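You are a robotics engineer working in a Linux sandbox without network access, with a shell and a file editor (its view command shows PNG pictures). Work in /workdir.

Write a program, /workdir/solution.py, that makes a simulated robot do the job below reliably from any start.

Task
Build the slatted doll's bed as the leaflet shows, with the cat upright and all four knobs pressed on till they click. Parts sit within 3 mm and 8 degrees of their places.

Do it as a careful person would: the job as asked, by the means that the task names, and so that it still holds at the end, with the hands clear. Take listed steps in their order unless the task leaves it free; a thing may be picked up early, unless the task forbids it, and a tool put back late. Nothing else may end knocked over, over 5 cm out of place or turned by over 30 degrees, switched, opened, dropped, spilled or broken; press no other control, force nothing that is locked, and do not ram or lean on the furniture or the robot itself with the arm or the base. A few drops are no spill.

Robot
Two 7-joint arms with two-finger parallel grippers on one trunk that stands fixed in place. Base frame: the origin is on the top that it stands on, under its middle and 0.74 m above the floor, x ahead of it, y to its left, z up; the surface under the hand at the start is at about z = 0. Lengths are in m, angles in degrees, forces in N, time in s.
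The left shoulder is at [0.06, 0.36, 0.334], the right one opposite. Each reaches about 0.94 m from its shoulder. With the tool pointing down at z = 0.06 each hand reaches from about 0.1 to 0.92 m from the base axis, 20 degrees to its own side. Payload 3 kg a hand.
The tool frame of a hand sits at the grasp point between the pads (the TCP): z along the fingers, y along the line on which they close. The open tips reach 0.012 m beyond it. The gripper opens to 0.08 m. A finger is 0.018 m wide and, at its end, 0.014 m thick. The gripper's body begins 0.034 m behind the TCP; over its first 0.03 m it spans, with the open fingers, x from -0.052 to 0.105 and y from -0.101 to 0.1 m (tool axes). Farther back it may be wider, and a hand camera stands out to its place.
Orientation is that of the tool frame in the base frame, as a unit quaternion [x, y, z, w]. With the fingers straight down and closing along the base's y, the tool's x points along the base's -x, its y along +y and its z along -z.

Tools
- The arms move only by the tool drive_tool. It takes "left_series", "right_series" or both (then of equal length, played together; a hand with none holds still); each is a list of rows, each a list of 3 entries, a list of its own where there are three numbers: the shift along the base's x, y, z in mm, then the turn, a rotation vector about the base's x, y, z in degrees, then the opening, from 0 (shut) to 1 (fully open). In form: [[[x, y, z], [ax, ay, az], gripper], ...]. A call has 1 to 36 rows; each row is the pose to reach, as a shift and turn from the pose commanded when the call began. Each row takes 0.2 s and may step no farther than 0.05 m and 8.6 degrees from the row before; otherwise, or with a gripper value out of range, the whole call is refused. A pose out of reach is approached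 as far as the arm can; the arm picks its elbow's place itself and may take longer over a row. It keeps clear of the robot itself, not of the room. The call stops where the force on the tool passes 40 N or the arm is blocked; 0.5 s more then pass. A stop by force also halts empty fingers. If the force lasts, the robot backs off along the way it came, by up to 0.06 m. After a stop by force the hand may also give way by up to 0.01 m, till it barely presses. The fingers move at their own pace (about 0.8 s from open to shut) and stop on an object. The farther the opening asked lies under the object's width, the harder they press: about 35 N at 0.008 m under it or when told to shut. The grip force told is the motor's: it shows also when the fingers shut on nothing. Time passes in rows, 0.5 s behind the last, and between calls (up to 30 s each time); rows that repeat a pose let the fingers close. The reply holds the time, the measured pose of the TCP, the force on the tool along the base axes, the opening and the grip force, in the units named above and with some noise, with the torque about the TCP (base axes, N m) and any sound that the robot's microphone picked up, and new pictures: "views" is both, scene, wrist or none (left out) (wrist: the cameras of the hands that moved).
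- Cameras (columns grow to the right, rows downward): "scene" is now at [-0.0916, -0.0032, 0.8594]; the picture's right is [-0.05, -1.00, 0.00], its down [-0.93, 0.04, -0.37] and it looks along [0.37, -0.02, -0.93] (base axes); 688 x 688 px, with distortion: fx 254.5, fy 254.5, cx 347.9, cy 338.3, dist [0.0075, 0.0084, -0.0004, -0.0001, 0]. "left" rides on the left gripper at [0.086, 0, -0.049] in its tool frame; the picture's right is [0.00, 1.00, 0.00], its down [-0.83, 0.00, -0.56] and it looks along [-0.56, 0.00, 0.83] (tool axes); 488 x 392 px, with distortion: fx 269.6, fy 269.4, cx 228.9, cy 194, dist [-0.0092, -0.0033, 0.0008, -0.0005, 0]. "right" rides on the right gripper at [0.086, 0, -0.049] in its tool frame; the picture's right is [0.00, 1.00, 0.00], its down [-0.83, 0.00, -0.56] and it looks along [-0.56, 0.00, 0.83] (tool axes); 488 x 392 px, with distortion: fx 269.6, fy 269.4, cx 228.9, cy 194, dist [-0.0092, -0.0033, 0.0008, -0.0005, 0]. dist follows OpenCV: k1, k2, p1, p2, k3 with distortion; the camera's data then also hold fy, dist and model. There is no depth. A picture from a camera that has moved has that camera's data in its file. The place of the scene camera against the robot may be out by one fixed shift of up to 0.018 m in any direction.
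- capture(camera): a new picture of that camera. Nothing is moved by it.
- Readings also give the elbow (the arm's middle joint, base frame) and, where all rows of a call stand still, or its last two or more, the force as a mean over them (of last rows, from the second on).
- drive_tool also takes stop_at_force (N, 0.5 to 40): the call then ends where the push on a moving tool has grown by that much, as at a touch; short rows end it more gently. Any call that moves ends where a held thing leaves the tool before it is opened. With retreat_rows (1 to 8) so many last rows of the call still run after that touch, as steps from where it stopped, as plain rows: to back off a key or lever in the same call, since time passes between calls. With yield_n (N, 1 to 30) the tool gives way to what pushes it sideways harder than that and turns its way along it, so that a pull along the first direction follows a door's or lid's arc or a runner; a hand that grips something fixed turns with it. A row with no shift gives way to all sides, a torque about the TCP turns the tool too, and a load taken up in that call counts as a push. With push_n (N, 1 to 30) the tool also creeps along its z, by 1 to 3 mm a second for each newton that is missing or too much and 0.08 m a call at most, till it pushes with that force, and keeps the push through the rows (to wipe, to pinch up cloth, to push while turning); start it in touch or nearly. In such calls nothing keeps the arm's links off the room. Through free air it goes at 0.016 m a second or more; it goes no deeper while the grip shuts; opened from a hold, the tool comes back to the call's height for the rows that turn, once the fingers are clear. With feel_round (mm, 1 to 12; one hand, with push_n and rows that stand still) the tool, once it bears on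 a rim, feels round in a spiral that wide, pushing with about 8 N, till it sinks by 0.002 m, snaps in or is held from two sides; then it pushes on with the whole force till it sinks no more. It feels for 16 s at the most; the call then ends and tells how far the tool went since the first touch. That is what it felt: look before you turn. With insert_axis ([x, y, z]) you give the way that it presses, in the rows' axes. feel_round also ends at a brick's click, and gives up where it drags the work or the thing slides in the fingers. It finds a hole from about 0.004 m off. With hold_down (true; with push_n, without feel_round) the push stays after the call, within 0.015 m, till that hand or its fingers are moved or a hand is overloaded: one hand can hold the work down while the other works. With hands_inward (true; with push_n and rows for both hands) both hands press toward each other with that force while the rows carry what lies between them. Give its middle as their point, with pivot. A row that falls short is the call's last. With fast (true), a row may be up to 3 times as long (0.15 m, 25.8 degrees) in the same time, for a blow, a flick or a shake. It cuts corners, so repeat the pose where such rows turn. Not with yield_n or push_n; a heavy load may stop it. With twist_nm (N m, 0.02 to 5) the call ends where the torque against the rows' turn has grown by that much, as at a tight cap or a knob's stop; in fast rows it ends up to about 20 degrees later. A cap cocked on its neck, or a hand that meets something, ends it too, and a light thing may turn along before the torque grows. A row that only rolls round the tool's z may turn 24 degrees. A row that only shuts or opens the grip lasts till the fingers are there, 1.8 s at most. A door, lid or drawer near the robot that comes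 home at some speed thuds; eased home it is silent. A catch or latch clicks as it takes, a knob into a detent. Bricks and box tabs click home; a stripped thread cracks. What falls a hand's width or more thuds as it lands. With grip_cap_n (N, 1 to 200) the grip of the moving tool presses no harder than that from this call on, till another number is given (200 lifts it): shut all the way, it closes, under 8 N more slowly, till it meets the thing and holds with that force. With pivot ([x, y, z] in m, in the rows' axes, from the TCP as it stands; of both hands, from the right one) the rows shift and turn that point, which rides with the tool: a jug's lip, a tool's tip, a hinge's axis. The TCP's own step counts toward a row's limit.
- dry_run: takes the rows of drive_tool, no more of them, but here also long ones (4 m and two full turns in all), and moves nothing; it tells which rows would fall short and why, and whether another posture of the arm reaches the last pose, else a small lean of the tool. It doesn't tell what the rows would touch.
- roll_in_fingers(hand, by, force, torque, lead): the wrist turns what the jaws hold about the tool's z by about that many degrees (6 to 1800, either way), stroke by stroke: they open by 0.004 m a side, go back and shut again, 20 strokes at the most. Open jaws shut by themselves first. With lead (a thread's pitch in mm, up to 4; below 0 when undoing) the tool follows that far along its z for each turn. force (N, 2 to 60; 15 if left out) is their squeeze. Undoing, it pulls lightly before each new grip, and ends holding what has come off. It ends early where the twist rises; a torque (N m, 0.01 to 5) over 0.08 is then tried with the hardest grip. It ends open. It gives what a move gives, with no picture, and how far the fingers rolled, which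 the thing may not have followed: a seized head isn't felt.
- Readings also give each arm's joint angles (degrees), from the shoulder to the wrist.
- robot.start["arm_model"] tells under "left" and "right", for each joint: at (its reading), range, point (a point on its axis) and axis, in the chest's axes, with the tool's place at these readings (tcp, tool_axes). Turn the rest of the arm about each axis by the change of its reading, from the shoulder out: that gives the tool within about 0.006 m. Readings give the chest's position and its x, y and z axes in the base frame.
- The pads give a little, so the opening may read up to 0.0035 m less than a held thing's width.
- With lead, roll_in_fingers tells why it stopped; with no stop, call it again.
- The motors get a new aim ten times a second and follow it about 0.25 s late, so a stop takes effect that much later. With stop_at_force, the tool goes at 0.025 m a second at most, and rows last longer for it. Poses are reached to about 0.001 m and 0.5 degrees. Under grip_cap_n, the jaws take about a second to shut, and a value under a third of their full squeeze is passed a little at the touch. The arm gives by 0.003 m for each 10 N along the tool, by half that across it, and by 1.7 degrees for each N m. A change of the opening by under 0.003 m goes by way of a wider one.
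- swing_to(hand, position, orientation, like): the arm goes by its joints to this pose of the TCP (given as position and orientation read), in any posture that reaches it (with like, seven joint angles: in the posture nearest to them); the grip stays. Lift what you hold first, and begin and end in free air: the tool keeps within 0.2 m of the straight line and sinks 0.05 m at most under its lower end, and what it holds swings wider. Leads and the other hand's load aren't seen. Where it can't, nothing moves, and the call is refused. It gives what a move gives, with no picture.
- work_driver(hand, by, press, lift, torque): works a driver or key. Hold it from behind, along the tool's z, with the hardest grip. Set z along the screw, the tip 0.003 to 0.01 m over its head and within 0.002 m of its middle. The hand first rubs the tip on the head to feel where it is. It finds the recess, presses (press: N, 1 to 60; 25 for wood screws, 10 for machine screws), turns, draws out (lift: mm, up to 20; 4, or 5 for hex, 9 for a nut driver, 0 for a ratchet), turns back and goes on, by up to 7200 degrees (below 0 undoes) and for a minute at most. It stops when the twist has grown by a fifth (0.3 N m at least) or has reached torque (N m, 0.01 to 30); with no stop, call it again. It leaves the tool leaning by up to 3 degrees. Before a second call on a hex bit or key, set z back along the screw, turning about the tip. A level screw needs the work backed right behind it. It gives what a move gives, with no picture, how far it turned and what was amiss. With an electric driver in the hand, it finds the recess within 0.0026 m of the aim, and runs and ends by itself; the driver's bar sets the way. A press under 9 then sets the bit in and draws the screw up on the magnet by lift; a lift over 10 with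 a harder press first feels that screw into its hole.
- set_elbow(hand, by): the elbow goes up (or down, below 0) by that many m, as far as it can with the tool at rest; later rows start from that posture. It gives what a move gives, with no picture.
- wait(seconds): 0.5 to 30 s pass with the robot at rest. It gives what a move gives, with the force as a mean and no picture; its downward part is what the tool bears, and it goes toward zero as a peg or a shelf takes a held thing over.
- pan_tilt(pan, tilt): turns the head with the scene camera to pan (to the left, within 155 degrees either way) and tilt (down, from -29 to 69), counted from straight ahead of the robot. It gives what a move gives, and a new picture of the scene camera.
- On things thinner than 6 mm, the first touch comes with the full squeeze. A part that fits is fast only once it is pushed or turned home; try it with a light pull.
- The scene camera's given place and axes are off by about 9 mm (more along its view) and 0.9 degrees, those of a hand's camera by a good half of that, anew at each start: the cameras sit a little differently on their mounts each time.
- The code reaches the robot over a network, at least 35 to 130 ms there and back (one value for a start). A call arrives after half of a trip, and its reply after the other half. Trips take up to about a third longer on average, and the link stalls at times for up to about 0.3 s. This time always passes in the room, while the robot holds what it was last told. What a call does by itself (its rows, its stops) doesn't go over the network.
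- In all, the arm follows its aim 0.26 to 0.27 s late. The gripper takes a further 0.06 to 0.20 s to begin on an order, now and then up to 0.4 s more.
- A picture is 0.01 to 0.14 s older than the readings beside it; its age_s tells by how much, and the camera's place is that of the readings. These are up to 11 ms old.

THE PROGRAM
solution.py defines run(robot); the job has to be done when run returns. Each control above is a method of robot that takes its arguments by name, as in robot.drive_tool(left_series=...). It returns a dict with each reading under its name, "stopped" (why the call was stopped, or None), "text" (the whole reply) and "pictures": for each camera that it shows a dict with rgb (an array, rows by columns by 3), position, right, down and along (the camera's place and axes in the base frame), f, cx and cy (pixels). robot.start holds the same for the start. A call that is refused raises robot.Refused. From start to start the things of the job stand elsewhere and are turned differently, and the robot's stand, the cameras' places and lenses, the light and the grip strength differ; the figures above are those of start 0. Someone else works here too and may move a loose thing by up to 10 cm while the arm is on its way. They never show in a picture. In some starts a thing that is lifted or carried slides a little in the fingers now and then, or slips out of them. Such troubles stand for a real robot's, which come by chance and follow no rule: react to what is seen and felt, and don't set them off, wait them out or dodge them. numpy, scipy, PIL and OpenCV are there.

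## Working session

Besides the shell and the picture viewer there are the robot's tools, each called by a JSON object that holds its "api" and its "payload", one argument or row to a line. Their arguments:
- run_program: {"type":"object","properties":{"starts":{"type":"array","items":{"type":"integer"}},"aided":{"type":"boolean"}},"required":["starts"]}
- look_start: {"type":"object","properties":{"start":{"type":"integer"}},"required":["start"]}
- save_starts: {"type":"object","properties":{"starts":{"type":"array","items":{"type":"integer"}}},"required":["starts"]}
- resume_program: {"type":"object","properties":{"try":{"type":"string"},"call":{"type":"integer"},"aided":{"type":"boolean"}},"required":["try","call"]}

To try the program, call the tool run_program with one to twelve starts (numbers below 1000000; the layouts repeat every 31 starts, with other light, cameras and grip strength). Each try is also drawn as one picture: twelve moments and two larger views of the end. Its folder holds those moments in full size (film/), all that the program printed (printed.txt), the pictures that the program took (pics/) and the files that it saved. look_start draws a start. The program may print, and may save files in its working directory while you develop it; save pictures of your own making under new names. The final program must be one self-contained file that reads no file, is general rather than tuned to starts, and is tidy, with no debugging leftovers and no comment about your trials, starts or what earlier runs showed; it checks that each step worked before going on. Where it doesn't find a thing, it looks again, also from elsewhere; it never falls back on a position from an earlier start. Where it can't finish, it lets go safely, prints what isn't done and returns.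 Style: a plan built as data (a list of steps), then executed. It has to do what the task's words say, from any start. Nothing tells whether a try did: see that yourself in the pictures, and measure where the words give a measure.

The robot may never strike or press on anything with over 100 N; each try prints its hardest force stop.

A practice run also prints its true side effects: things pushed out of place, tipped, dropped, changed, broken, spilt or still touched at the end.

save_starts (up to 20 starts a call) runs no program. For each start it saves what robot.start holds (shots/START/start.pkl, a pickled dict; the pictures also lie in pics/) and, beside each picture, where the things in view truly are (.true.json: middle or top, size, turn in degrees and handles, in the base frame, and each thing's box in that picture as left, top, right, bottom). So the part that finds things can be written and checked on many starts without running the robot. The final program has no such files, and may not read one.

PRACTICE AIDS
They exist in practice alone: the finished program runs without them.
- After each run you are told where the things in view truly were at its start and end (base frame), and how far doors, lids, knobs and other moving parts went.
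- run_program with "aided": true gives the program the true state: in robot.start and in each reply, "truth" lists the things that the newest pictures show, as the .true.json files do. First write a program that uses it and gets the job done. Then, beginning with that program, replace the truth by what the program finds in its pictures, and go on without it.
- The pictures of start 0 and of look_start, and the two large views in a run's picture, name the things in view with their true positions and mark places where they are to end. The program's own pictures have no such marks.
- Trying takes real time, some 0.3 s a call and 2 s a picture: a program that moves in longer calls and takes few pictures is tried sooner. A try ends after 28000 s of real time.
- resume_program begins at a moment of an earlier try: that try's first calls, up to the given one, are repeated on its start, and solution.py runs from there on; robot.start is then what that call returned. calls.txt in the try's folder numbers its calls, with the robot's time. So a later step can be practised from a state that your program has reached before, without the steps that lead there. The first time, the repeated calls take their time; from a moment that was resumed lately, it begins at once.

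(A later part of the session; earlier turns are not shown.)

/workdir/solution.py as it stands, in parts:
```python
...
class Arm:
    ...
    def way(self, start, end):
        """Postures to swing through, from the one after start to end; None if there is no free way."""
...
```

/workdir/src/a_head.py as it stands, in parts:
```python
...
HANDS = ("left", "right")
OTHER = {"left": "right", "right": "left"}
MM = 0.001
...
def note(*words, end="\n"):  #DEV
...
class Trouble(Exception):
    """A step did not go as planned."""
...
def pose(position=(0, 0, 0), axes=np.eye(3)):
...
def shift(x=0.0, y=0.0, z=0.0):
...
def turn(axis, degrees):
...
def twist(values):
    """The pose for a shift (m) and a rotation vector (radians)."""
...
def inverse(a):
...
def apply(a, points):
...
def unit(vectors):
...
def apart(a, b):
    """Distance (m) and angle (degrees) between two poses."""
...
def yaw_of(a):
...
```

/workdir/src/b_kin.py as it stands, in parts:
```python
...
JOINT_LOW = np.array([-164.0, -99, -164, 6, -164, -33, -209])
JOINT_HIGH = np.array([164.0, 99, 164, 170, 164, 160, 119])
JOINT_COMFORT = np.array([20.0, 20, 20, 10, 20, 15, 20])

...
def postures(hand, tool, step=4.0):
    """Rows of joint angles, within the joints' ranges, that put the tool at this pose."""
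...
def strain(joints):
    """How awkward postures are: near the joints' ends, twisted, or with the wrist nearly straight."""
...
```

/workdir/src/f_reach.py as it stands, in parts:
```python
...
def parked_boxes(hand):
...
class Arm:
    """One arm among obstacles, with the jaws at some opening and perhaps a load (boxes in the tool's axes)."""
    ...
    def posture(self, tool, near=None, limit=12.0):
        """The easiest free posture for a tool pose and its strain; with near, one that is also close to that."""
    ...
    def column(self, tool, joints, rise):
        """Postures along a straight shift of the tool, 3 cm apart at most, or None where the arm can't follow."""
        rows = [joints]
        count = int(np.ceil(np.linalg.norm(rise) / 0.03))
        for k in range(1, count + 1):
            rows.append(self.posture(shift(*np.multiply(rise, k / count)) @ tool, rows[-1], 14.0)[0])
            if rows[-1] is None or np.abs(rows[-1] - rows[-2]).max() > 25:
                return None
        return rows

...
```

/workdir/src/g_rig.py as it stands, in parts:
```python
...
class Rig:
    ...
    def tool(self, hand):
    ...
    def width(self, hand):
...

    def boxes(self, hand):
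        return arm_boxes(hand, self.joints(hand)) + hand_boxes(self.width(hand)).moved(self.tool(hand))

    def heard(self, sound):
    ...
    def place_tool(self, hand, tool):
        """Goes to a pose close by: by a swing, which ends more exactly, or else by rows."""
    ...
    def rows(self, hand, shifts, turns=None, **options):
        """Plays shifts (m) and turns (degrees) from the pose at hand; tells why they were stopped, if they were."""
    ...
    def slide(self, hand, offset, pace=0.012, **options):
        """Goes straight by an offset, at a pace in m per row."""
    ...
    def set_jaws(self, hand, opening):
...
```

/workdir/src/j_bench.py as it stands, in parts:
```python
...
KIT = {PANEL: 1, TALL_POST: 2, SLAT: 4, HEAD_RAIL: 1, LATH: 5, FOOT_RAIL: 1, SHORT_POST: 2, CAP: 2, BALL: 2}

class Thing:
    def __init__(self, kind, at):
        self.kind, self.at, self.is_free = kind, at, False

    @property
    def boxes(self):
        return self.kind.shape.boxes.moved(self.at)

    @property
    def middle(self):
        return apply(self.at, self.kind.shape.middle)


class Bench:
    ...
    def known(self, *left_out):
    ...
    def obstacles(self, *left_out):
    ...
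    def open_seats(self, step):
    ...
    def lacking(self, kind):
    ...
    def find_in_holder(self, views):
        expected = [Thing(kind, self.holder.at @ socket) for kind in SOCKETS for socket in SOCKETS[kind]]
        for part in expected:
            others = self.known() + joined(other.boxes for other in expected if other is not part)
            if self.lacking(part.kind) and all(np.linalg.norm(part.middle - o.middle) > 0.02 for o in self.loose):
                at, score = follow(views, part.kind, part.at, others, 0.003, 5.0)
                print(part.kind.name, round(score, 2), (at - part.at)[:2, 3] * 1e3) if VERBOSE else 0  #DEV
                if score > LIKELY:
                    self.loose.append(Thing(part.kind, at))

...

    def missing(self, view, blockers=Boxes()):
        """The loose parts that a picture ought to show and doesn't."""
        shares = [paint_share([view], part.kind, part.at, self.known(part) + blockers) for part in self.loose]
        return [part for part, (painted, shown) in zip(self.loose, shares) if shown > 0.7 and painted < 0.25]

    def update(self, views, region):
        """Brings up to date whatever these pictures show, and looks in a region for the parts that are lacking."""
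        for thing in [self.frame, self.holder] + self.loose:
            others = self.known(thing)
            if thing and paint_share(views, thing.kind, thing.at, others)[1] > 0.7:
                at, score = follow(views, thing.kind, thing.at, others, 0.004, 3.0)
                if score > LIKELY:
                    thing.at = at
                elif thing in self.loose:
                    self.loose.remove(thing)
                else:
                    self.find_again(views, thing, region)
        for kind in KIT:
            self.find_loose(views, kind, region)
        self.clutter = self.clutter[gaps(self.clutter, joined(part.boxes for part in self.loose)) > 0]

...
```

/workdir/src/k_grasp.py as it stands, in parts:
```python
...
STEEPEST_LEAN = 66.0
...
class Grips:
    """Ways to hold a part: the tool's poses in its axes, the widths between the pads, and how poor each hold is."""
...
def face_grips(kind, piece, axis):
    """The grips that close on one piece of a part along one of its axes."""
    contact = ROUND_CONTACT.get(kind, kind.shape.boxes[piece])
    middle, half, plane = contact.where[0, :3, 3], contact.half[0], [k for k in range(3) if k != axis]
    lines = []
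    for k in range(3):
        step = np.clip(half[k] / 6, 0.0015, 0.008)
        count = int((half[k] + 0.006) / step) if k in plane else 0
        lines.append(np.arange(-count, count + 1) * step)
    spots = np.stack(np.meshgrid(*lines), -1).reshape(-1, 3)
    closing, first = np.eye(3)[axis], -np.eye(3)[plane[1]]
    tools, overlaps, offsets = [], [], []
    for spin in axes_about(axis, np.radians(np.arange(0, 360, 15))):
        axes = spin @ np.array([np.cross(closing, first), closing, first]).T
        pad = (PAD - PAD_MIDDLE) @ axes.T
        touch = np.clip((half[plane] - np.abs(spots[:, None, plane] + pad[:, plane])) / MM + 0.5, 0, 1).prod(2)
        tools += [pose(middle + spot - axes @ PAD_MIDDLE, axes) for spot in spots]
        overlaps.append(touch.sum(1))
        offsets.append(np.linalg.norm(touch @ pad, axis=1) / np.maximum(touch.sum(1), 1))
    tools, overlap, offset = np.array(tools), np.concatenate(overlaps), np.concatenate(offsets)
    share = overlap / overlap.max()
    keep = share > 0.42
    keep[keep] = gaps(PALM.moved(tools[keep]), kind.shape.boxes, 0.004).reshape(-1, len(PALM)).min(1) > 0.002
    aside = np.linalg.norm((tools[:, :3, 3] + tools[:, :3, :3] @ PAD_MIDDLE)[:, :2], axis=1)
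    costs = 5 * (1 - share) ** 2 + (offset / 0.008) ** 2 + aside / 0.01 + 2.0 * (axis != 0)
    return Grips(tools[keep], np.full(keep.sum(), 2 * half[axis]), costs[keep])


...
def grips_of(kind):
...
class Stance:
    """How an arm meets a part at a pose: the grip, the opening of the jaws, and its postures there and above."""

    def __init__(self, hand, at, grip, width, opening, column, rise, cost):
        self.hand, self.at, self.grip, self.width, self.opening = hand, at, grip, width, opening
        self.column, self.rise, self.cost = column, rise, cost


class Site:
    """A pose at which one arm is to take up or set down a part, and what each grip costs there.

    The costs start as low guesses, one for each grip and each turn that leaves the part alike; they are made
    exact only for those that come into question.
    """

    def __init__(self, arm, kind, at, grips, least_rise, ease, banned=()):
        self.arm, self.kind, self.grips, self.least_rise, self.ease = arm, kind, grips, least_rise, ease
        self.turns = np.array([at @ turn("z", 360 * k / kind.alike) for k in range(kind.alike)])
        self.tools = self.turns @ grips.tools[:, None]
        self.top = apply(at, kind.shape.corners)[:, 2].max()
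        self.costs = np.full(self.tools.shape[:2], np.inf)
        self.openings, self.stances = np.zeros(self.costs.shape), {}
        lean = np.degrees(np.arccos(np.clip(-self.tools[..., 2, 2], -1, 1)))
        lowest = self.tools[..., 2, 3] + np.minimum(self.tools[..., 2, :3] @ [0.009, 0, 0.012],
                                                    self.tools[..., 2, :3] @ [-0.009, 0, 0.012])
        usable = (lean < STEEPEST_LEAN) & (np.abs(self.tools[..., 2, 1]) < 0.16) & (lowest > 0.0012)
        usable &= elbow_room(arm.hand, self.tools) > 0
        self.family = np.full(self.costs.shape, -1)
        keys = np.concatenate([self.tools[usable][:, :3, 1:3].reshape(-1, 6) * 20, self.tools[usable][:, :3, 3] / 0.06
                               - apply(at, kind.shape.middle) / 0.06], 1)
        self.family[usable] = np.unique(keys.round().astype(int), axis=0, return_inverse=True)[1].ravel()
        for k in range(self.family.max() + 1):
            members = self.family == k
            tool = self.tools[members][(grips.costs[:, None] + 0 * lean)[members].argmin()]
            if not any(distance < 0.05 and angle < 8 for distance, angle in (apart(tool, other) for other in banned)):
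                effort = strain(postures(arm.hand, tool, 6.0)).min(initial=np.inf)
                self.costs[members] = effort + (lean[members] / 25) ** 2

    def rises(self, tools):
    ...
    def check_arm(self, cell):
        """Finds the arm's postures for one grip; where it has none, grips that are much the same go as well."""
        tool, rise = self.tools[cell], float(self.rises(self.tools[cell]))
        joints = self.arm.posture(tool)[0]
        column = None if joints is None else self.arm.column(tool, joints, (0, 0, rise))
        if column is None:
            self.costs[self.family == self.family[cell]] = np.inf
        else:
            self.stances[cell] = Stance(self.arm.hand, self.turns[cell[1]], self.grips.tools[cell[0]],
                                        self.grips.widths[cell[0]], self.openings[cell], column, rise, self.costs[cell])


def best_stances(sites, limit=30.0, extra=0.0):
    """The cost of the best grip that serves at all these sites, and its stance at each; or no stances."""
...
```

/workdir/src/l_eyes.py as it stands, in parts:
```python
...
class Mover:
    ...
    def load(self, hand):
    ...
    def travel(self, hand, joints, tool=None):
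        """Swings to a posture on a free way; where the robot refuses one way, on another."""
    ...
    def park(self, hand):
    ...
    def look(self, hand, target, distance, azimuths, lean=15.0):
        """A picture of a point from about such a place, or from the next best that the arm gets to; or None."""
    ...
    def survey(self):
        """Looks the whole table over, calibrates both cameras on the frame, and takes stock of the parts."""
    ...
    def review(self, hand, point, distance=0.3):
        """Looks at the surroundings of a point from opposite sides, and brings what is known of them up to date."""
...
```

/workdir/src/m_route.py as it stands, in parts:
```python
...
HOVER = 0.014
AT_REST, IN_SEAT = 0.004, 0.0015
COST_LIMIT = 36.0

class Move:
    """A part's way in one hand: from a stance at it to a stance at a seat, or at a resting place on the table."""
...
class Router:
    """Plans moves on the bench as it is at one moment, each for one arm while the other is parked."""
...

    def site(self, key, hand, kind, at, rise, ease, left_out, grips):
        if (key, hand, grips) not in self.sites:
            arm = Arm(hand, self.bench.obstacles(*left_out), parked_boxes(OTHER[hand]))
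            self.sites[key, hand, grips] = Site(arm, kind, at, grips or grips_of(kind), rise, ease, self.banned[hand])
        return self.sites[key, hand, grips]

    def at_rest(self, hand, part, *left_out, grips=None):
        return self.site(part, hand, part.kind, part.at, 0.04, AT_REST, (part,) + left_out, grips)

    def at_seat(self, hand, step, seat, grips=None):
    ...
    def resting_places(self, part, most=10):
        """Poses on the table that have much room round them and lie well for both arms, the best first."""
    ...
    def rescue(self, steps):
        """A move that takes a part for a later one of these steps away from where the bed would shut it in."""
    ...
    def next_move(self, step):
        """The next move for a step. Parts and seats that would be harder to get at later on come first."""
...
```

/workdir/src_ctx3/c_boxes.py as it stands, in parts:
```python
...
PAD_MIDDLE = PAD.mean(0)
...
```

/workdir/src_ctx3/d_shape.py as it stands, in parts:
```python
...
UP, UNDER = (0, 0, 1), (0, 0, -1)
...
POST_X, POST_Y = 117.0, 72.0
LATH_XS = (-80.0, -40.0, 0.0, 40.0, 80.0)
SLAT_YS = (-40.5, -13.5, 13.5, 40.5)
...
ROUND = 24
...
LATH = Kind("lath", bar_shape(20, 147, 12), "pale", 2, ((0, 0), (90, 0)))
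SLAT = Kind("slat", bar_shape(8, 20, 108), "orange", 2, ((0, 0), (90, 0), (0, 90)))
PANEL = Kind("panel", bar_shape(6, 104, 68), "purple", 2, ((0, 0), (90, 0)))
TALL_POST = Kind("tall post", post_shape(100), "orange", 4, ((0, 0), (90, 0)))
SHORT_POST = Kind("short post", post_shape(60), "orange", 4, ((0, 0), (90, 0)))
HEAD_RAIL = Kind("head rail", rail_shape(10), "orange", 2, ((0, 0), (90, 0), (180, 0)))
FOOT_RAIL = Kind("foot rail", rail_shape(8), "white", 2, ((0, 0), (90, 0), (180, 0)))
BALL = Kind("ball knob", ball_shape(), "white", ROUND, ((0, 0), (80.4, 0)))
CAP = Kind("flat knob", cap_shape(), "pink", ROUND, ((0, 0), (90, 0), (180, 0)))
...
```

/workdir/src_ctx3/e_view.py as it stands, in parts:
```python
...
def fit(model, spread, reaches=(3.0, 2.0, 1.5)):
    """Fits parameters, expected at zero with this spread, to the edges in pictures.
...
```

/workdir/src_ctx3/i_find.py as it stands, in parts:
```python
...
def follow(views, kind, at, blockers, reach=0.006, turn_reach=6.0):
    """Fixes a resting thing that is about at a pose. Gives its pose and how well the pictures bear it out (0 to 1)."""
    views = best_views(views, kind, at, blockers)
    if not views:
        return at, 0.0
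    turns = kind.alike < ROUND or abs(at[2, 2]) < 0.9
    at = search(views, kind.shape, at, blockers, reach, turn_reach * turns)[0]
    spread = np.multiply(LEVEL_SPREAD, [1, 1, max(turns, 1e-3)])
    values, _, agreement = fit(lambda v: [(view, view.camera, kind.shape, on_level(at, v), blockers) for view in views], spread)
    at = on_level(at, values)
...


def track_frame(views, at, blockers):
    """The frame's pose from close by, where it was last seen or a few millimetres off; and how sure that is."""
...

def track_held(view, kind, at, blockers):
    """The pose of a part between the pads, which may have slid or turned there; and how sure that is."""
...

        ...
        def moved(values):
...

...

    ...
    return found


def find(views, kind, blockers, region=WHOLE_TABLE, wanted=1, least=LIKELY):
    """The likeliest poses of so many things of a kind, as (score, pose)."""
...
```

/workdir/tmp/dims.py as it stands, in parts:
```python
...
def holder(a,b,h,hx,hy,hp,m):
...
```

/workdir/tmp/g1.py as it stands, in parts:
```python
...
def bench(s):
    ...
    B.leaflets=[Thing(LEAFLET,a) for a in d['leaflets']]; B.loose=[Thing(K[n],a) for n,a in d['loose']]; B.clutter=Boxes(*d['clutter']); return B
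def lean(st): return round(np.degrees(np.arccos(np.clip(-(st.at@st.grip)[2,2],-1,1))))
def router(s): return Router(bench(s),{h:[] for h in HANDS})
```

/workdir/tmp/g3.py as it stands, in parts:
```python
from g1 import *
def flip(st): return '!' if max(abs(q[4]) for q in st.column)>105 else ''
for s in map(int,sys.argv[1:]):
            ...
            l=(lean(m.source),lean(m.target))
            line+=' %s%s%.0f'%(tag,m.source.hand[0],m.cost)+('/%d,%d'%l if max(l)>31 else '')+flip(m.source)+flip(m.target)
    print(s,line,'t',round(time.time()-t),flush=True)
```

```bash
cd /workdir && python - <<'E'
import re
def sub(f,a,b,n=1):
    s=open(f).read(); assert s.count(a)>=1,(f,a); open(f,'w').write(s.replace(a,b) if n==0 else s.replace(a,b,n))
sub('src/b_kin.py','JOINT_HIGH = np.array([164.0, 99, 164, 170, 164, 160, 119])','JOINT_HIGH = np.array([164.0, 99, 164, 172.5, 164, 160, 119])')
sub('src/b_kin.py','JOINT_COMFORT = np.array([20.0, 20, 20, 10, 20, 15, 20])','JOINT_COMFORT = np.array([20.0, 20, 20, 12, 20, 15, 20])')
sub('src/f_reach.py','rows[-1], 14.0)[0])','rows[-1], 26.0)[0])')
k='src/k_grasp.py'
sub(k,'keep = share > 0.42','keep = share > 0.36')
sub(k,'costs = 5 * (1 - share) ** 2 + (offset','costs = 5 * (1 - share) ** 2 + 40 * np.maximum(0, 0.52 - share) + (offset')
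sub(k,'''    """How an arm meets a part at a pose: the grip, the opening of the jaws, and its postures there and above."""

    def __init__(self, hand, at, grip, width, opening, column, rise, cost):
        self.hand, self.at, self.grip, self.width, self.opening = hand, at, grip, width, opening
        self.column, self.rise, self.cost = column, rise, cost
''','''    """How an arm meets a part at a pose: the tool's pose, the grip, the jaws' opening, and the posture above."""

    def __init__(self, hand, at, tool, grip, width, opening, above, rise):
        self.hand, self.at, self.tool, self.grip, self.width = hand, at, tool, grip, width
        self.opening, self.above, self.rise = opening, above, rise
''')
sub(k,'''    The costs start as low guesses, one for each grip and each turn that leaves the part alike; they are made
    exact only for those that come into question.
    """

    def __init__(self, arm, kind, at, grips, least_rise, ease, banned=()):
        self.arm, self.kind, self.grips, self.least_rise, self.ease = arm, kind, grips, least_rise, ease
        self.turns = np.array([at @ turn("z", 360 * k / kind.alike) for k in range(kind.alike)])
        self.tools = self.turns @ grips.tools[:, None]
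        self.top = apply(at, kind.shape.corners)[:, 2].max()
''','''    The costs start as low guesses, one for each grip, each turn that leaves the part alike and each cant: an angle
    by which the closing pads roll a lying part about its length. They are made exact as they come into question.
    """

    def __init__(self, arm, kind, at, grips, least_rise, ease, banned=(), cants=(0,)):
        self.arm, self.kind, self.grips, self.least_rise, self.ease = arm, kind, grips, least_rise, ease
        length, middle = "xyz"[np.ptp(kind.shape.corners, axis=0).argmax()], shift(*kind.shape.middle)
        rolls = np.array([middle @ turn(length, cant) @ inverse(middle) for cant in cants] * kind.alike)
        self.turns = np.array([at @ turn("z", 360 * k / kind.alike) for k in range(kind.alike) for _ in cants])
        self.tools = self.turns @ rolls @ grips.tools[:, None]
        self.top = apply(at, kind.shape.corners)[:, 2].max()
''')
sub(k,'''        lowest = self.tools[..., 2, 3] + np.minimum(self.tools[..., 2, :3] @ [0.009, 0, 0.012],
                                                    self.tools[..., 2, :3] @ [-0.009, 0, 0.012])
        usable = (lean < STEEPEST_LEAN) & (np.abs(self.tools[..., 2, 1]) < 0.16) & (lowest > 0.0012)
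''','''        slope = np.abs(self.tools[..., 2, :3])
        lowest = self.tools[..., 2, 3] - slope @ [0.009, 0.02, 0.012] - slope[..., 1] * grips.widths[:, None] / 2
        usable = (lean < STEEPEST_LEAN) & (slope[..., 1] < 0.18) & (lowest > 0.0012)
''')
sub(k,'self.costs[members] = effort + (lean[members] / 25) ** 2','self.costs[members] = effort + (lean[members] / 25) ** 2 + 12 * slope[members][:, 1]')
sub(k,'joints = self.arm.posture(tool)[0]','joints = self.arm.posture(tool, limit=22.0)[0]')
sub(k,'''Stance(self.arm.hand, self.turns[cell[1]], self.grips.tools[cell[0]],
                                        self.grips.widths[cell[0]], self.openings[cell], column, rise, self.costs[cell])''','''Stance(self.arm.hand, self.turns[cell[1]], tool, self.grips.tools[cell[0]],
                                        self.grips.widths[cell[0]], self.openings[cell], column[-1], rise)''')
r='src/m_route.py'
sub(r,'''    def site(self, key, hand, kind, at, rise, ease, left_out, grips):
        if (key, hand, grips) not in self.sites:
            arm = Arm(hand, self.bench.obstacles(*left_out), parked_boxes(OTHER[hand]))
            self.sites[key, hand, grips] = Site(arm, kind, at, grips or grips_of(kind), rise, ease, self.banned[hand])
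        return self.sites[key, hand, grips]

    def at_rest(self, hand, part, *left_out, grips=None):
        return self.site(part, hand, part.kind, part.at, 0.04, AT_REST, (part,) + left_out, grips)
''','''    def site(self, key, hand, kind, at, rise, ease, left_out, grips, cants=(0,)):
        if (key, hand, grips) not in self.sites:
            arm = Arm(hand, self.bench.obstacles(*left_out), parked_boxes(OTHER[hand]))
            self.sites[key, hand, grips] = Site(arm, kind, at, grips or grips_of(kind), rise, ease, self.banned[hand], cants)
        return self.sites[key, hand, grips]

    def at_rest(self, hand, part, *left_out, grips=None):
        is_low = part in self.bench.loose and part.middle[2] < 0.012 and part.kind.alike < ROUND
        return self.site(part, hand, part.kind, part.at, 0.04, AT_REST, (part,) + left_out, grips, CANTS if is_low else (0,))
''')
sub(r,'COST_LIMIT = 36.0','COST_LIMIT = 40.0\nCANTS = (0, -4, 4, -8, 8)')
sub('tmp/g1.py','(st.at@st.grip)[2,2]','st.tool[2,2]')
sub('tmp/g3.py',"max(abs(q[4]) for q in st.column)>105","abs(st.above[4])>105")
sub('tmp/g3.py',"+flip(m.source)","+('c' if abs(m.source.tool[2,1])>.04 else '')+flip(m.source)")
E
cd tmp; (python g3.py 0 1 2 3 4 5 7 8 9 > g3a.txt 2>&1 & python g3.py 11 12 14 16 18 19 20 23 25 > g3b.txt 2>&1; wait) ; cat g3a.txt g3b.txt
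```

```text
0  | S:shorr8/45,45 l4c l9 l1 l3c r14c | r1 l1 | r0 r0 r0 l4 | r0 | l0 r1 | l5! | r2 | r0 r1 | l0 l0 t 43
1  | l5c l2 r1 r7c R:r20! r2 | r0 r0 | r2 r1 r1 r1 | r14c! | l1 l7 | r8 | l0 | l0 l1 | l0 r5! t 42
2  | l3c l11c r6 r6c R:l17 l7 | r0 r0 | r0 r0 r1 r1 | r1 | r5 X([0.21, 0.33] pick0 seat1) | l6! | r2 | r0 r0 | l1 l2 t 37
3  | r6c r5c r1 l6c l8 | l1 l7/45,45 | r2 l2 l4 l12 | r1 | l0 l9/45,45 | l6! | l0 | r0 r3 | l0 r3 t 45
4  | r4c r4c r3c! r7c R:l16 l2 | r1 r1 | r3 r3 r3 r3 | l0 | l0 l7/45,45 | l17/45,45 | l1 | r0 l1 | l0 l1 t 42
5  | r8c l6 l4 r8c r6 | r0 r1 | r0 r0 r0 r1 | l1 | l0 X([0.24, 0.29] pick1 seat1) | l3 | l4 | l0 r1 | l0 l4 t 37
7  | l6 l3c l12c l2 r6 | l2 r3 | r2 r0 r1 X([0.35, 0.42] pick1 seat0) | r2 | r1 r7/45,45 | l7! | r0 | l0 r1 | r0 r2 t 52
8  | r5! r1 r4c r8 r4c | l1 r4 | r1 l4 l6 l7 | r1 | r0 l14 | l13/45,45 | r5 | r0 l7/45,45 | r0 l1 t 45
9  | l3c l5 r1 l2 R:r20! r2 | r1 l4 | r3 S:panel21! r3 r3 l18/60,60 | r0 | r1 l2 | l0 | l8 | r0 r1 | l0 l1 t 46
11  | l2 l2 l1 r4 X([0.47, -0.03] pick0 seat1) | r4 l4 | r3 r3 l8 l12 | r1 | l1 r1 | R:l23/45,45 l0 | l0 | l0 l3 | r0 r1 t 36
12  | l10 l5 l5 l16! X([0.39, 0.46] pick0 seat1) | l0 l1 | l0 l1 l1 l5 | l2 | l3 l12/45,45 | l7 | l8 | l0 l1 | l3 X([0.41, 0.66] pick1 seat1) t 43
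14  | l4c l5c r2 R:l12 l2 R:l15 l2 | r0 r0 | r0 r1 r1 r1 | r3 | l0 l3 | r8 | r1 | r0 r0 | l0 l1 t 38
16  | l4 r1 r16c! r7c! R:l13 l2 | r3 r4 | r2 r0 R:r12 r6 R:r34 r28! | r3 | r0 l12!! | r4 | r4c | l0 r2! | l0 l1 t 66
18  | l6 r4c! l3c l5 R:l15 l2 | r1 l2 | r1 r1 l3 l7 | r0 | l8 X([0.17, 0.48] pick1 seat1) | l11/45,45 | r0 | r0 l1 | l0 l1 t 38
19  | r2c l2 l1 r12c l5 | r1 r1 | r1 r3 r3 l8 | r0 | l0 l0 | R:l22! l0 | l0 | r0 r1 | r0 r6 t 45
20  | S:shorl2 r10c! l5 r5 r7c R:l13 r3 | r1 r1 | r0 r1 r3 r10 | l0 | l1 r2 | r5 | r2 | l0 l1 | l2 l2 t 46
23  | l8c r7 r12c! r7 r14! | r0 l1 | l0 r0 l1 r2 | r2 | l1 l14/45,45 | l2 | r5 | r0 l0 | l0 l4 t 40
25  | r9 l1 r5 R:l13 l2 R:r20!! l2 | r1 r1 | r3 r1 r4 r4 | r0 | l0 r1 | l14 | r0 | r0 l0 | l0 l4 t 37
```

```bash
cd /workdir && python - <<'E'
def sub(f,a,b,n=1):
    s=open(f).read(); assert s.count(a)>=1,(f,a); open(f,'w').write(s.replace(a,b) if n==0 else s.replace(a,b,n))
k='src/k_grasp.py'
sub(k,'''        for k in range(self.family.max() + 1):
            members = self.family == k
''','''        self.efforts = np.full(self.family.max() + 1, np.inf)
        for k in range(len(self.efforts)):
            members = self.family == k
''')
sub(k,'''                effort = strain(postures(arm.hand, tool, 6.0)).min(initial=np.inf)
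                self.costs[members] = effort + (lean''','''                self.efforts[k] = strain(postures(arm.hand, tool, 6.0)).min(initial=np.inf)
                self.costs[members] = self.efforts[k] + (lean''')
sub(k,'''        """Finds the arm's postures for one grip; where it has none, grips that are much the same go as well."""
        tool, rise = self.tools[cell], float(self.rises(self.tools[cell]))
''','''        """Finds the arm's postures for one grip. Their strain counts for the grips that are much the same, too."""
        tool, rise, family = self.tools[cell], float(self.rises(self.tools[cell])), self.family[cell]
''')
sub(k,'''        if column is None:
            self.costs[self.family == self.family[cell]] = np.inf
        else:
''','''        more = np.inf if column is None else max(0, strain(np.array(column)).max() - self.efforts[family])
        self.costs[self.family == family] += more
        self.efforts[family] += more
        if column is not None:
''')
sub('src/i_find.py','''    turns = kind.alike < ROUND or abs(at[2, 2]) < 0.9
''','''    turns = turn_reach > 0 and (kind.alike < ROUND or abs(at[2, 2]) < 0.9)
''')
j='src/j_bench.py'
sub(j,'''class Thing:
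    def __init__(self, kind, at):
        self.kind, self.at, self.is_free = kind, at, False
''','''class Thing:
    """A thing at a pose. One that stands in a socket of the holder can't be turned much against it."""

    def __init__(self, kind, at, in_holder=False):
        self.kind, self.at, self.in_holder, self.is_free = kind, at, in_holder, False

    def followed(self, views, blockers, reach):
        """Its pose as the pictures show it, if it is still about where it was, and how well they bear that out."""
        return follow(views, self.kind, self.at, blockers, reach, 0.0 if self.in_holder and self.kind is not PANEL else 4.0)
''')
sub(j,'expected = [Thing(kind, self.holder.at @ socket) for','expected = [Thing(kind, self.holder.at @ socket, True) for')
sub(j,'at, score = follow(views, part.kind, part.at, others, 0.003, 5.0)','at, score = part.followed(views, others, 0.003)')
sub(j,'self.loose.append(Thing(part.kind, at))','self.loose.append(Thing(part.kind, at, True))')
sub(j,'at, score = follow(views, thing.kind, thing.at, others, 0.004, 3.0)','at, score = thing.followed(views, others, 0.004)')
s=open(j).read(); a=s.index('    def missing('); b=s.index('    def update('); open(j,'w').write(s[:a]+s[b:])
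i='src/i_find.py'
s=open(i).read(); a=s.index('def track_held('); b=s.index('def find(views'); open('old/track_held.py','w').write(s[a:b]); open(i,'w').write(s[:a]+s[b:])
r='src/m_route.py'
s=open(r).read()
s+='''
    def onward(self, hand, held, width, step):
        """The move for a part that is in the hand: to a seat of this step, if there is one, or else to the table."""
        grips, moves = Grips(inverse(held.at), width, 0.0), []
        for seat in self.bench.open_seats(step) if step else ():
            cost, stances = best_stances([self.at_seat(hand, step, seat, grips)], COST_LIMIT)
            moves += [Move(cost, held, None, stances[0], seat)] if stances else []
        for place in () if moves else self.resting_places(held):
            cost, stances = best_stances([self.at_rest(hand, place, grips=grips)], COST_LIMIT)
            moves += [Move(cost + len(moves) / 2, held, None, stances[0])] if stances else []
        return min(moves, key=cost_of, default=None)
'''
open(r,'w').write(s)
E
cat > src/n_build.py <<'E'


# ---------------------------------------------------------------- taking parts up and building them in

DOWNWARD = np.array([0.0, 0.0, -1.0])


class Misplaced(Trouble):
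    """Something near a point is not as it was last seen."""

    def __init__(self, words, point):
        super().__init__(words)
        self.point = point


def squared(at, grip):
    """A part's pose in the tool's axes after the pads have centred it and turned it square to them."""
    closing = at[:3, :3] @ grip[:3, 1]
    pad = apply(at @ grip, PAD_MIDDLE)
    square = Rotation.align_vectors([(0, 1, 0)], [closing])[0].as_matrix()
    return shift(pad[0], 0, pad[2]) @ pose(axes=square) @ shift(*-pad) @ at


class Builder(Mover):
    """Carries out the moves that the router plans."""

    def __init__(self, robot):
        super().__init__(robot)
        self.banned, self.active = {hand: [] for hand in HANDS}, HANDS[0]

    def go_above(self, stance):
        self.park(OTHER[stance.hand])
        try:
            self.travel(stance.hand, stance.above, shift(z=stance.rise) @ stance.tool)
        except Dropped:
            raise
        except Trouble:
            self.banned[stance.hand].append(stance.tool)
            raise

    def locate(self, view, part):
        at, score = part.followed([view], self.bench.known(part), 0.005)
        note(" seen %.2f" % score, (at - part.at)[:2, 3].round(4) / MM, end="")  #DEV
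        if score < 0.33:
            self.bench.loose.remove(part)
            raise Misplaced(f"a {part.kind.name} is not where it was", part.middle)
        part.at = at

    def aim_at(self, part, stance):
        """Looks at a part from the side and from above, and gives the tool's pose for gripping it."""
        hand, closing = stance.hand, stance.tool[:3, 1]
        across, hold = unit(np.cross(closing, UP)), inverse(part.at) @ stance.tool
        azimuth = np.degrees(np.arctan2(closing[1], closing[0]))
        side = self.look(hand, part.middle, 0.11 + 0.7 * part.kind.shape.radius, (azimuth, azimuth + 180), 30.0)
        if side:
            self.locate(side, part)
        from_side = part.at
        self.go_above(stance)
        self.locate(self.rig.view(hand), part)
        doubt = across @ (from_side - part.at)[:3, 3]
        if side and abs(doubt) < 0.004:
            part.at = shift(*across * doubt) @ part.at
        return part.at @ hold

    def take(self, part, stance):
        """Grips a part and lifts it."""
        rig, hand, alike = self.rig, stance.hand, inverse(part.at) @ stance.at
        if not 0 <= rig.jaws[hand] - stance.opening < 0.001:
            rig.set_jaws(hand, stance.opening)
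        tool = self.aim_at(part, stance)
        rig.place_tool(hand, shift(z=stance.rise) @ tool)
        try:
            stopped = rig.slide(hand, tool[:3, 3] - rig.tool(hand)[:3, 3], 0.005, stop_at_force=8)
            if apart(rig.tool(hand), tool)[0] > 0.003:
                self.banned[hand].append(tool)
                raise Misplaced(f"the hand did not get down to a {part.kind.name} ({stopped})", part.middle)
            rig.set_jaws(hand, 0)
            note(" w%.1f" % ((rig.width(hand) - stance.width) / MM), stopped or "", end="")  #DEV
            if not -0.0036 < rig.width(hand) - stance.width < 0.002:
                raise Misplaced(f"the fingers did not close on a {part.kind.name}", part.middle)
            in_hand = squared(inverse(rig.tool(hand)) @ part.at @ alike, stance.grip)
            if part.in_holder:
                self.draw_out(hand, tool)
        except Misplaced:
            rig.set_jaws(hand, stance.opening)
            rig.slide(hand, (0, 0, tool[2, 3] + stance.rise - rig.tool(hand)[2, 3]))
            raise
        self.bench.loose.remove(part)
        self.held[hand], rig.holding[hand] = Thing(part.kind, in_hand), rig.width(hand)
        rig.view(hand)  #DEV
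        rig.slide(hand, (0, 0, tool[2, 3] + stance.rise - rig.tool(hand)[2, 3]))

    def draw_out(self, hand, tool):
        """Draws a part out of its socket, unless the holder comes along."""
        rig = self.rig
        rig.rows(hand, np.outer(np.minimum(np.arange(1, 11), 6), (0, 0, 0.0026)))
        note(" Fz", rig.force(hand)[2], end="")  #DEV
        if rig.force(hand)[2] < -2.2:
            rig.slide(hand, (0, 0, tool[2, 3] - rig.tool(hand)[2, 3]), 0.002, stop_at_force=8)
            raise Misplaced("a part sticks in the holder", self.bench.holder.middle)

    def sight(self, hand):
        """Measures the frame from where the hand hovers over it."""
        bench, view = self.bench, self.rig.view(hand)
        at, score = track_frame([view], bench.frame.at, bench.known(bench.frame) + self.load(hand).moved(view.tool))
        note(" | frame %.2f" % score, ((at - bench.frame.at)[:2, 3] / MM).round(1), round(apart(at, bench.frame.at)[1], 2), end="")  #DEV
        if score < 0.55:
            raise Misplaced("the frame is not where it was", bench.frame.middle)
        bench.frame.at = at

    def insert(self, hand, step, turned):
        """Lowers the held part into its seat, feeling for the way in where it lands beside it. Tells if it went in."""
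        rig, held = self.rig, self.held[hand]
        self.sight(hand)
        seat = self.bench.frame.at @ turned

        def height():
            return (rig.tool(hand) @ held.at)[2, 3] - seat[2, 3]

        rig.place_tool(hand, shift(z=step.depth + 0.008) @ seat @ inverse(held.at))
        rig.slide(hand, DOWNWARD * (height() + 0.002), 0.001, stop_at_force=4)
        note(" >", ((rig.tool(hand) @ held.at - seat)[:3, 3] / MM).round(1), end="")  #DEV
        for reach in (3, 5):
            if height() > step.sure:
                t = rig.reading["t"]  #DEV
                rig.rows(hand, np.zeros((3, 3)), push_n=4, feel_round=reach, insert_axis=DOWNWARD.tolist())
                note(" feel", round(rig.reading["t"] - t), ((rig.tool(hand) @ held.at - seat)[:3, 3] / MM).round(1), end="")  #DEV
        if height() < step.likely:
            return True
        rig.slide(hand, (0, 0, step.depth + HOVER - height()), 0.004)
        return False

    def press_on(self, hand):
        rig = self.rig
        z = rig.tool(hand)[2, 3]  #DEV
        for force in (6, 10, 15, 22, 30):
            rig.rows(hand, np.zeros((8, 3)), push_n=force)
            note(" press", force, round((rig.tool(hand)[2, 3] - z) / MM, 1), rig.force(hand)[2], rig.reading["stopped"], [line for line in rig.reading["text"].splitlines() if "heard" in line], end="")  #DEV
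            if rig.heard("click"):
                return

    def let_go(self, stance, at):
        """Opens the jaws on a part that rests at a pose, and draws the hand up clear of it."""
        rig, hand = self.rig, stance.hand
        top = apply(at, self.held[hand].kind.shape.corners)[:, 2].max()
        self.held[hand] = None
        rig.set_jaws(hand, stance.opening)
        rig.slide(hand, (0, 0, max(0.02, top + 0.032 - rig.tool(hand)[2, 3])))

    def set_down(self, stance):
        """Lowers the held part till it touches the table."""
        rig, hand = self.rig, stance.hand
        held = self.held[hand]
        self.go_above(stance)
        rig.slide(hand, DOWNWARD * (stance.rise - 0.012))
        rig.slide(hand, DOWNWARD * 0.018, 0.001, stop_at_force=3)
        note(" down", ((rig.tool(hand) @ held.at - stance.at)[:3, 3] / MM).round(1), end="")  #DEV
        self.let_go(stance, stance.at)
        self.bench.loose.append(Thing(held.kind, stance.at))

    def deliver(self, move, step):
        """Takes the held part to where a move ends. One that won't go into its seat is put down, to be taken anew."""
        bench, stance = self.bench, move.target
        hand = stance.hand
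        if move.seat is None:
            return self.set_down(stance)
        turned = inverse(bench.frame.at) @ stance.at
        self.go_above(stance)
        if not (self.insert(hand, step, turned) or self.insert(hand, step, turned)):
            self.held[hand].is_askew = True
            raise Trouble(f"a {step.kind.name} would not go in")
        if step.clicks:
            self.press_on(hand)
        self.let_go(stance, bench.frame.at @ turned)
        bench.built.append(Thing(step.kind, move.seat))

    def advance(self, steps):
        """Makes one move for the first of the steps that are left."""
        router, step, hand = Router(self.bench, self.banned), steps[0], self.active
        held = self.held[hand]
        if held:
            move = router.onward(hand, held, self.rig.width(hand), step if held.kind is step.kind and not held.is_askew else None)
        else:
            move = router.rescue(steps) or router.next_move(step)
        if move is None:
            raise Trouble(f"no hand can bring a {step.kind.name} to its seat")
        note("\n" + move.part.kind.name, "rest" if move.seat is None else (move.seat[:2, 3] / MM).round(), move.target.hand[0], round(self.rig.reading["t"]), "c%.1f" % move.cost, end="")  #DEV
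        if not held:
            self.active = move.source.hand
            self.take(move.part, move.source)
        self.deliver(move, step)

    def check(self, step):
        bench = self.bench
        middle = np.mean([apply(bench.frame.at @ seat, step.kind.shape.middle) for seat in step.seats], 0)
        yaw = yaw_of(bench.frame.at)
        for hand in (self.active, OTHER[self.active]):
            view = self.look(hand, middle, 0.2, (yaw, yaw + 180), 45.0)
            if view:
                break
        else:
            return note("\n no check view")
        at, score = track_frame([view], bench.frame.at, bench.known(bench.frame))
        note("\n CHECK frame %.2f" % score, end="")
        bench.frame.at = at if score > 0.55 else bench.frame.at
        for part in bench.built:
            if part.kind is step.kind:
                at = bench.frame.at @ part.at @ shift(*part.kind.shape.middle)
                values, _, agreement = fit(lambda v: [(view, view.camera, step.kind.shape, at @ twist(v) @ shift(*-part.kind.shape.middle), bench.known(part))], [0.0005, 0.001, 0.003, 0.03, 0.005, 0.005], (6, 3, 1.5))
                note(" | %.2f" % agreement, (values[:3] / MM).round(1), np.degrees(values[3:]).round(1), end="")

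    def carry_out(self, steps):
        """Does the first of the steps that are left, trying again after whatever goes wrong on the way."""
        rig, step, failures = self.rig, steps[0], 0
        while self.bench.open_seats(step):
            try:
                self.advance(steps)
                continue
            except Dropped:
                note("\n DROPPED", rig.reading["t"], rig.tool(self.active)[:3, 3].round(3), rig.reading["stopped"])  #DEV
                self.held[self.active] = None
                rig.set_jaws(self.active, 0.04)
                self.review(self.active, rig.tool(self.active)[:3, 3], 0.36)
            except Misplaced as trouble:
                note("\n !", trouble)  #DEV
                self.review(self.active, trouble.point)
            except Trouble as trouble:
                note("\n !", trouble)  #DEV
            failures += 1
            if failures > 4:
                raise Trouble("it went wrong too often")
        self.check(step)
E
python - <<'E'
def sub(f,a,b,n=1):
    s=open(f).read(); assert s.count(a)>=1,(f,a); open(f,'w').write(s.replace(a,b) if n==0 else s.replace(a,b,n))
sub('/workdir/src/j_bench.py','self.kind, self.at, self.in_holder, self.is_free = kind, at, in_holder, False','self.kind, self.at, self.in_holder = kind, at, in_holder\n        self.is_free = self.is_askew = False')
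sub('/workdir/src/g_rig.py','''    def boxes(self, hand):''','''    def force(self, hand):
        return np.array(self.reading[f"{hand}_ft_force"], float)

    def boxes(self, hand):''')
E
cat > src/z_plan.py <<'E'


# ---------------------------------------------------------------- the plan

class Step:
    """A step of the leaflet: parts of one kind and their seats in the frame's axes. Heights above the seat: at which
    a part can first touch, under which it is likely to be in, and under which it surely is. All are given in mm."""

    def __init__(self, name, kind, xs, ys, z, heights, clicks=False):
        self.name, self.kind, self.clicks = name, kind, clicks
        self.depth, self.likely, self.sure = np.multiply(heights, MM)
        self.seats = [shift(x * MM, y * MM, z * MM) for x in xs for y in ys]


HEAD, FOOT, MIDDLE, SIDES = [-POST_X], [POST_X], [0], [-POST_Y, POST_Y]
PLAN = [
    Step("lay the laths in the frame", LATH, LATH_XS, MIDDLE, 44, (6, 3.5, 0.7)),
    Step("stand the tall posts at the head", TALL_POST, HEAD, SIDES, 35, (15, 9, 6)),
    Step("stand the slats between them", SLAT, HEAD, SLAT_YS, 34, (16, 9, 6)),
    Step("put the head rail on", HEAD_RAIL, HEAD, MIDDLE, 135, (26, 4.5, 1)),
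    Step("stand the short posts at the foot", SHORT_POST, FOOT, SIDES, 35, (15, 9, 6)),
    Step("stand the cat panel between them", PANEL, FOOT, MIDDLE, 34, (16, 9, 3)),
    Step("put the foot rail on", FOOT_RAIL, FOOT, MIDDLE, 95, (26, 4.5, 1)),
    Step("press the ball knobs on at the head", BALL, HEAD, SIDES, 151.2, (10, 7.5, 6.5), clicks=True),
    Step("press the flat knobs on at the foot", CAP, FOOT, SIDES, 111.2, (10, 7.5, 6.5), clicks=True),
]
E
cat > tmp/r1.py <<'E'


def run(robot):
    import pickle
    np.set_printoptions(suppress=True, linewidth=200)
    b = Builder(robot)
    b.survey()
    B = b.bench
    pickle.dump(dict(frame=B.frame.at, holder=B.holder.at, leaflets=[l.at for l in B.leaflets], loose=[(p.kind.name, p.at) for p in B.loose], clutter=(B.clutter.where, B.clutter.half)), open('stock.pkl', 'wb'))
    note({k.name: b.bench.lacking(k) for k in KIT if b.bench.lacking(k)})
    for k, step in enumerate(PLAN):
        try:
            b.carry_out(PLAN[k:])
        except Trouble as e:
            print('TROUBLE', step.name, repr(e)); break
E
./build.sh dev tmp/r1.py; grep -n "column\|\.cost\b" src/*.py | grep -v "^src/m_route"
```

```text
1965 solution.py
src/f_reach.py:56:    def column(self, tool, joints, rise):
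src/k_grasp.py:127:        column = None if joints is None else self.arm.column(tool, joints, (0, 0, rise))
src/k_grasp.py:128:        more = np.inf if column is None else max(0, strain(np.array(column)).max() - self.efforts[family])
src/k_grasp.py:131:        if column is not None:
src/k_grasp.py:133:                                        self.grips.widths[cell[0]], self.openings[cell], column[-1], rise)
src/n_build.py:187:        note("\n" + move.part.kind.name, "rest" if move.seat is None else (move.seat[:2, 3] / MM).round(), move.target.hand[0], round(self.rig.reading["t"]), "c%.1f" % move.cost, end="")  #DEV
```

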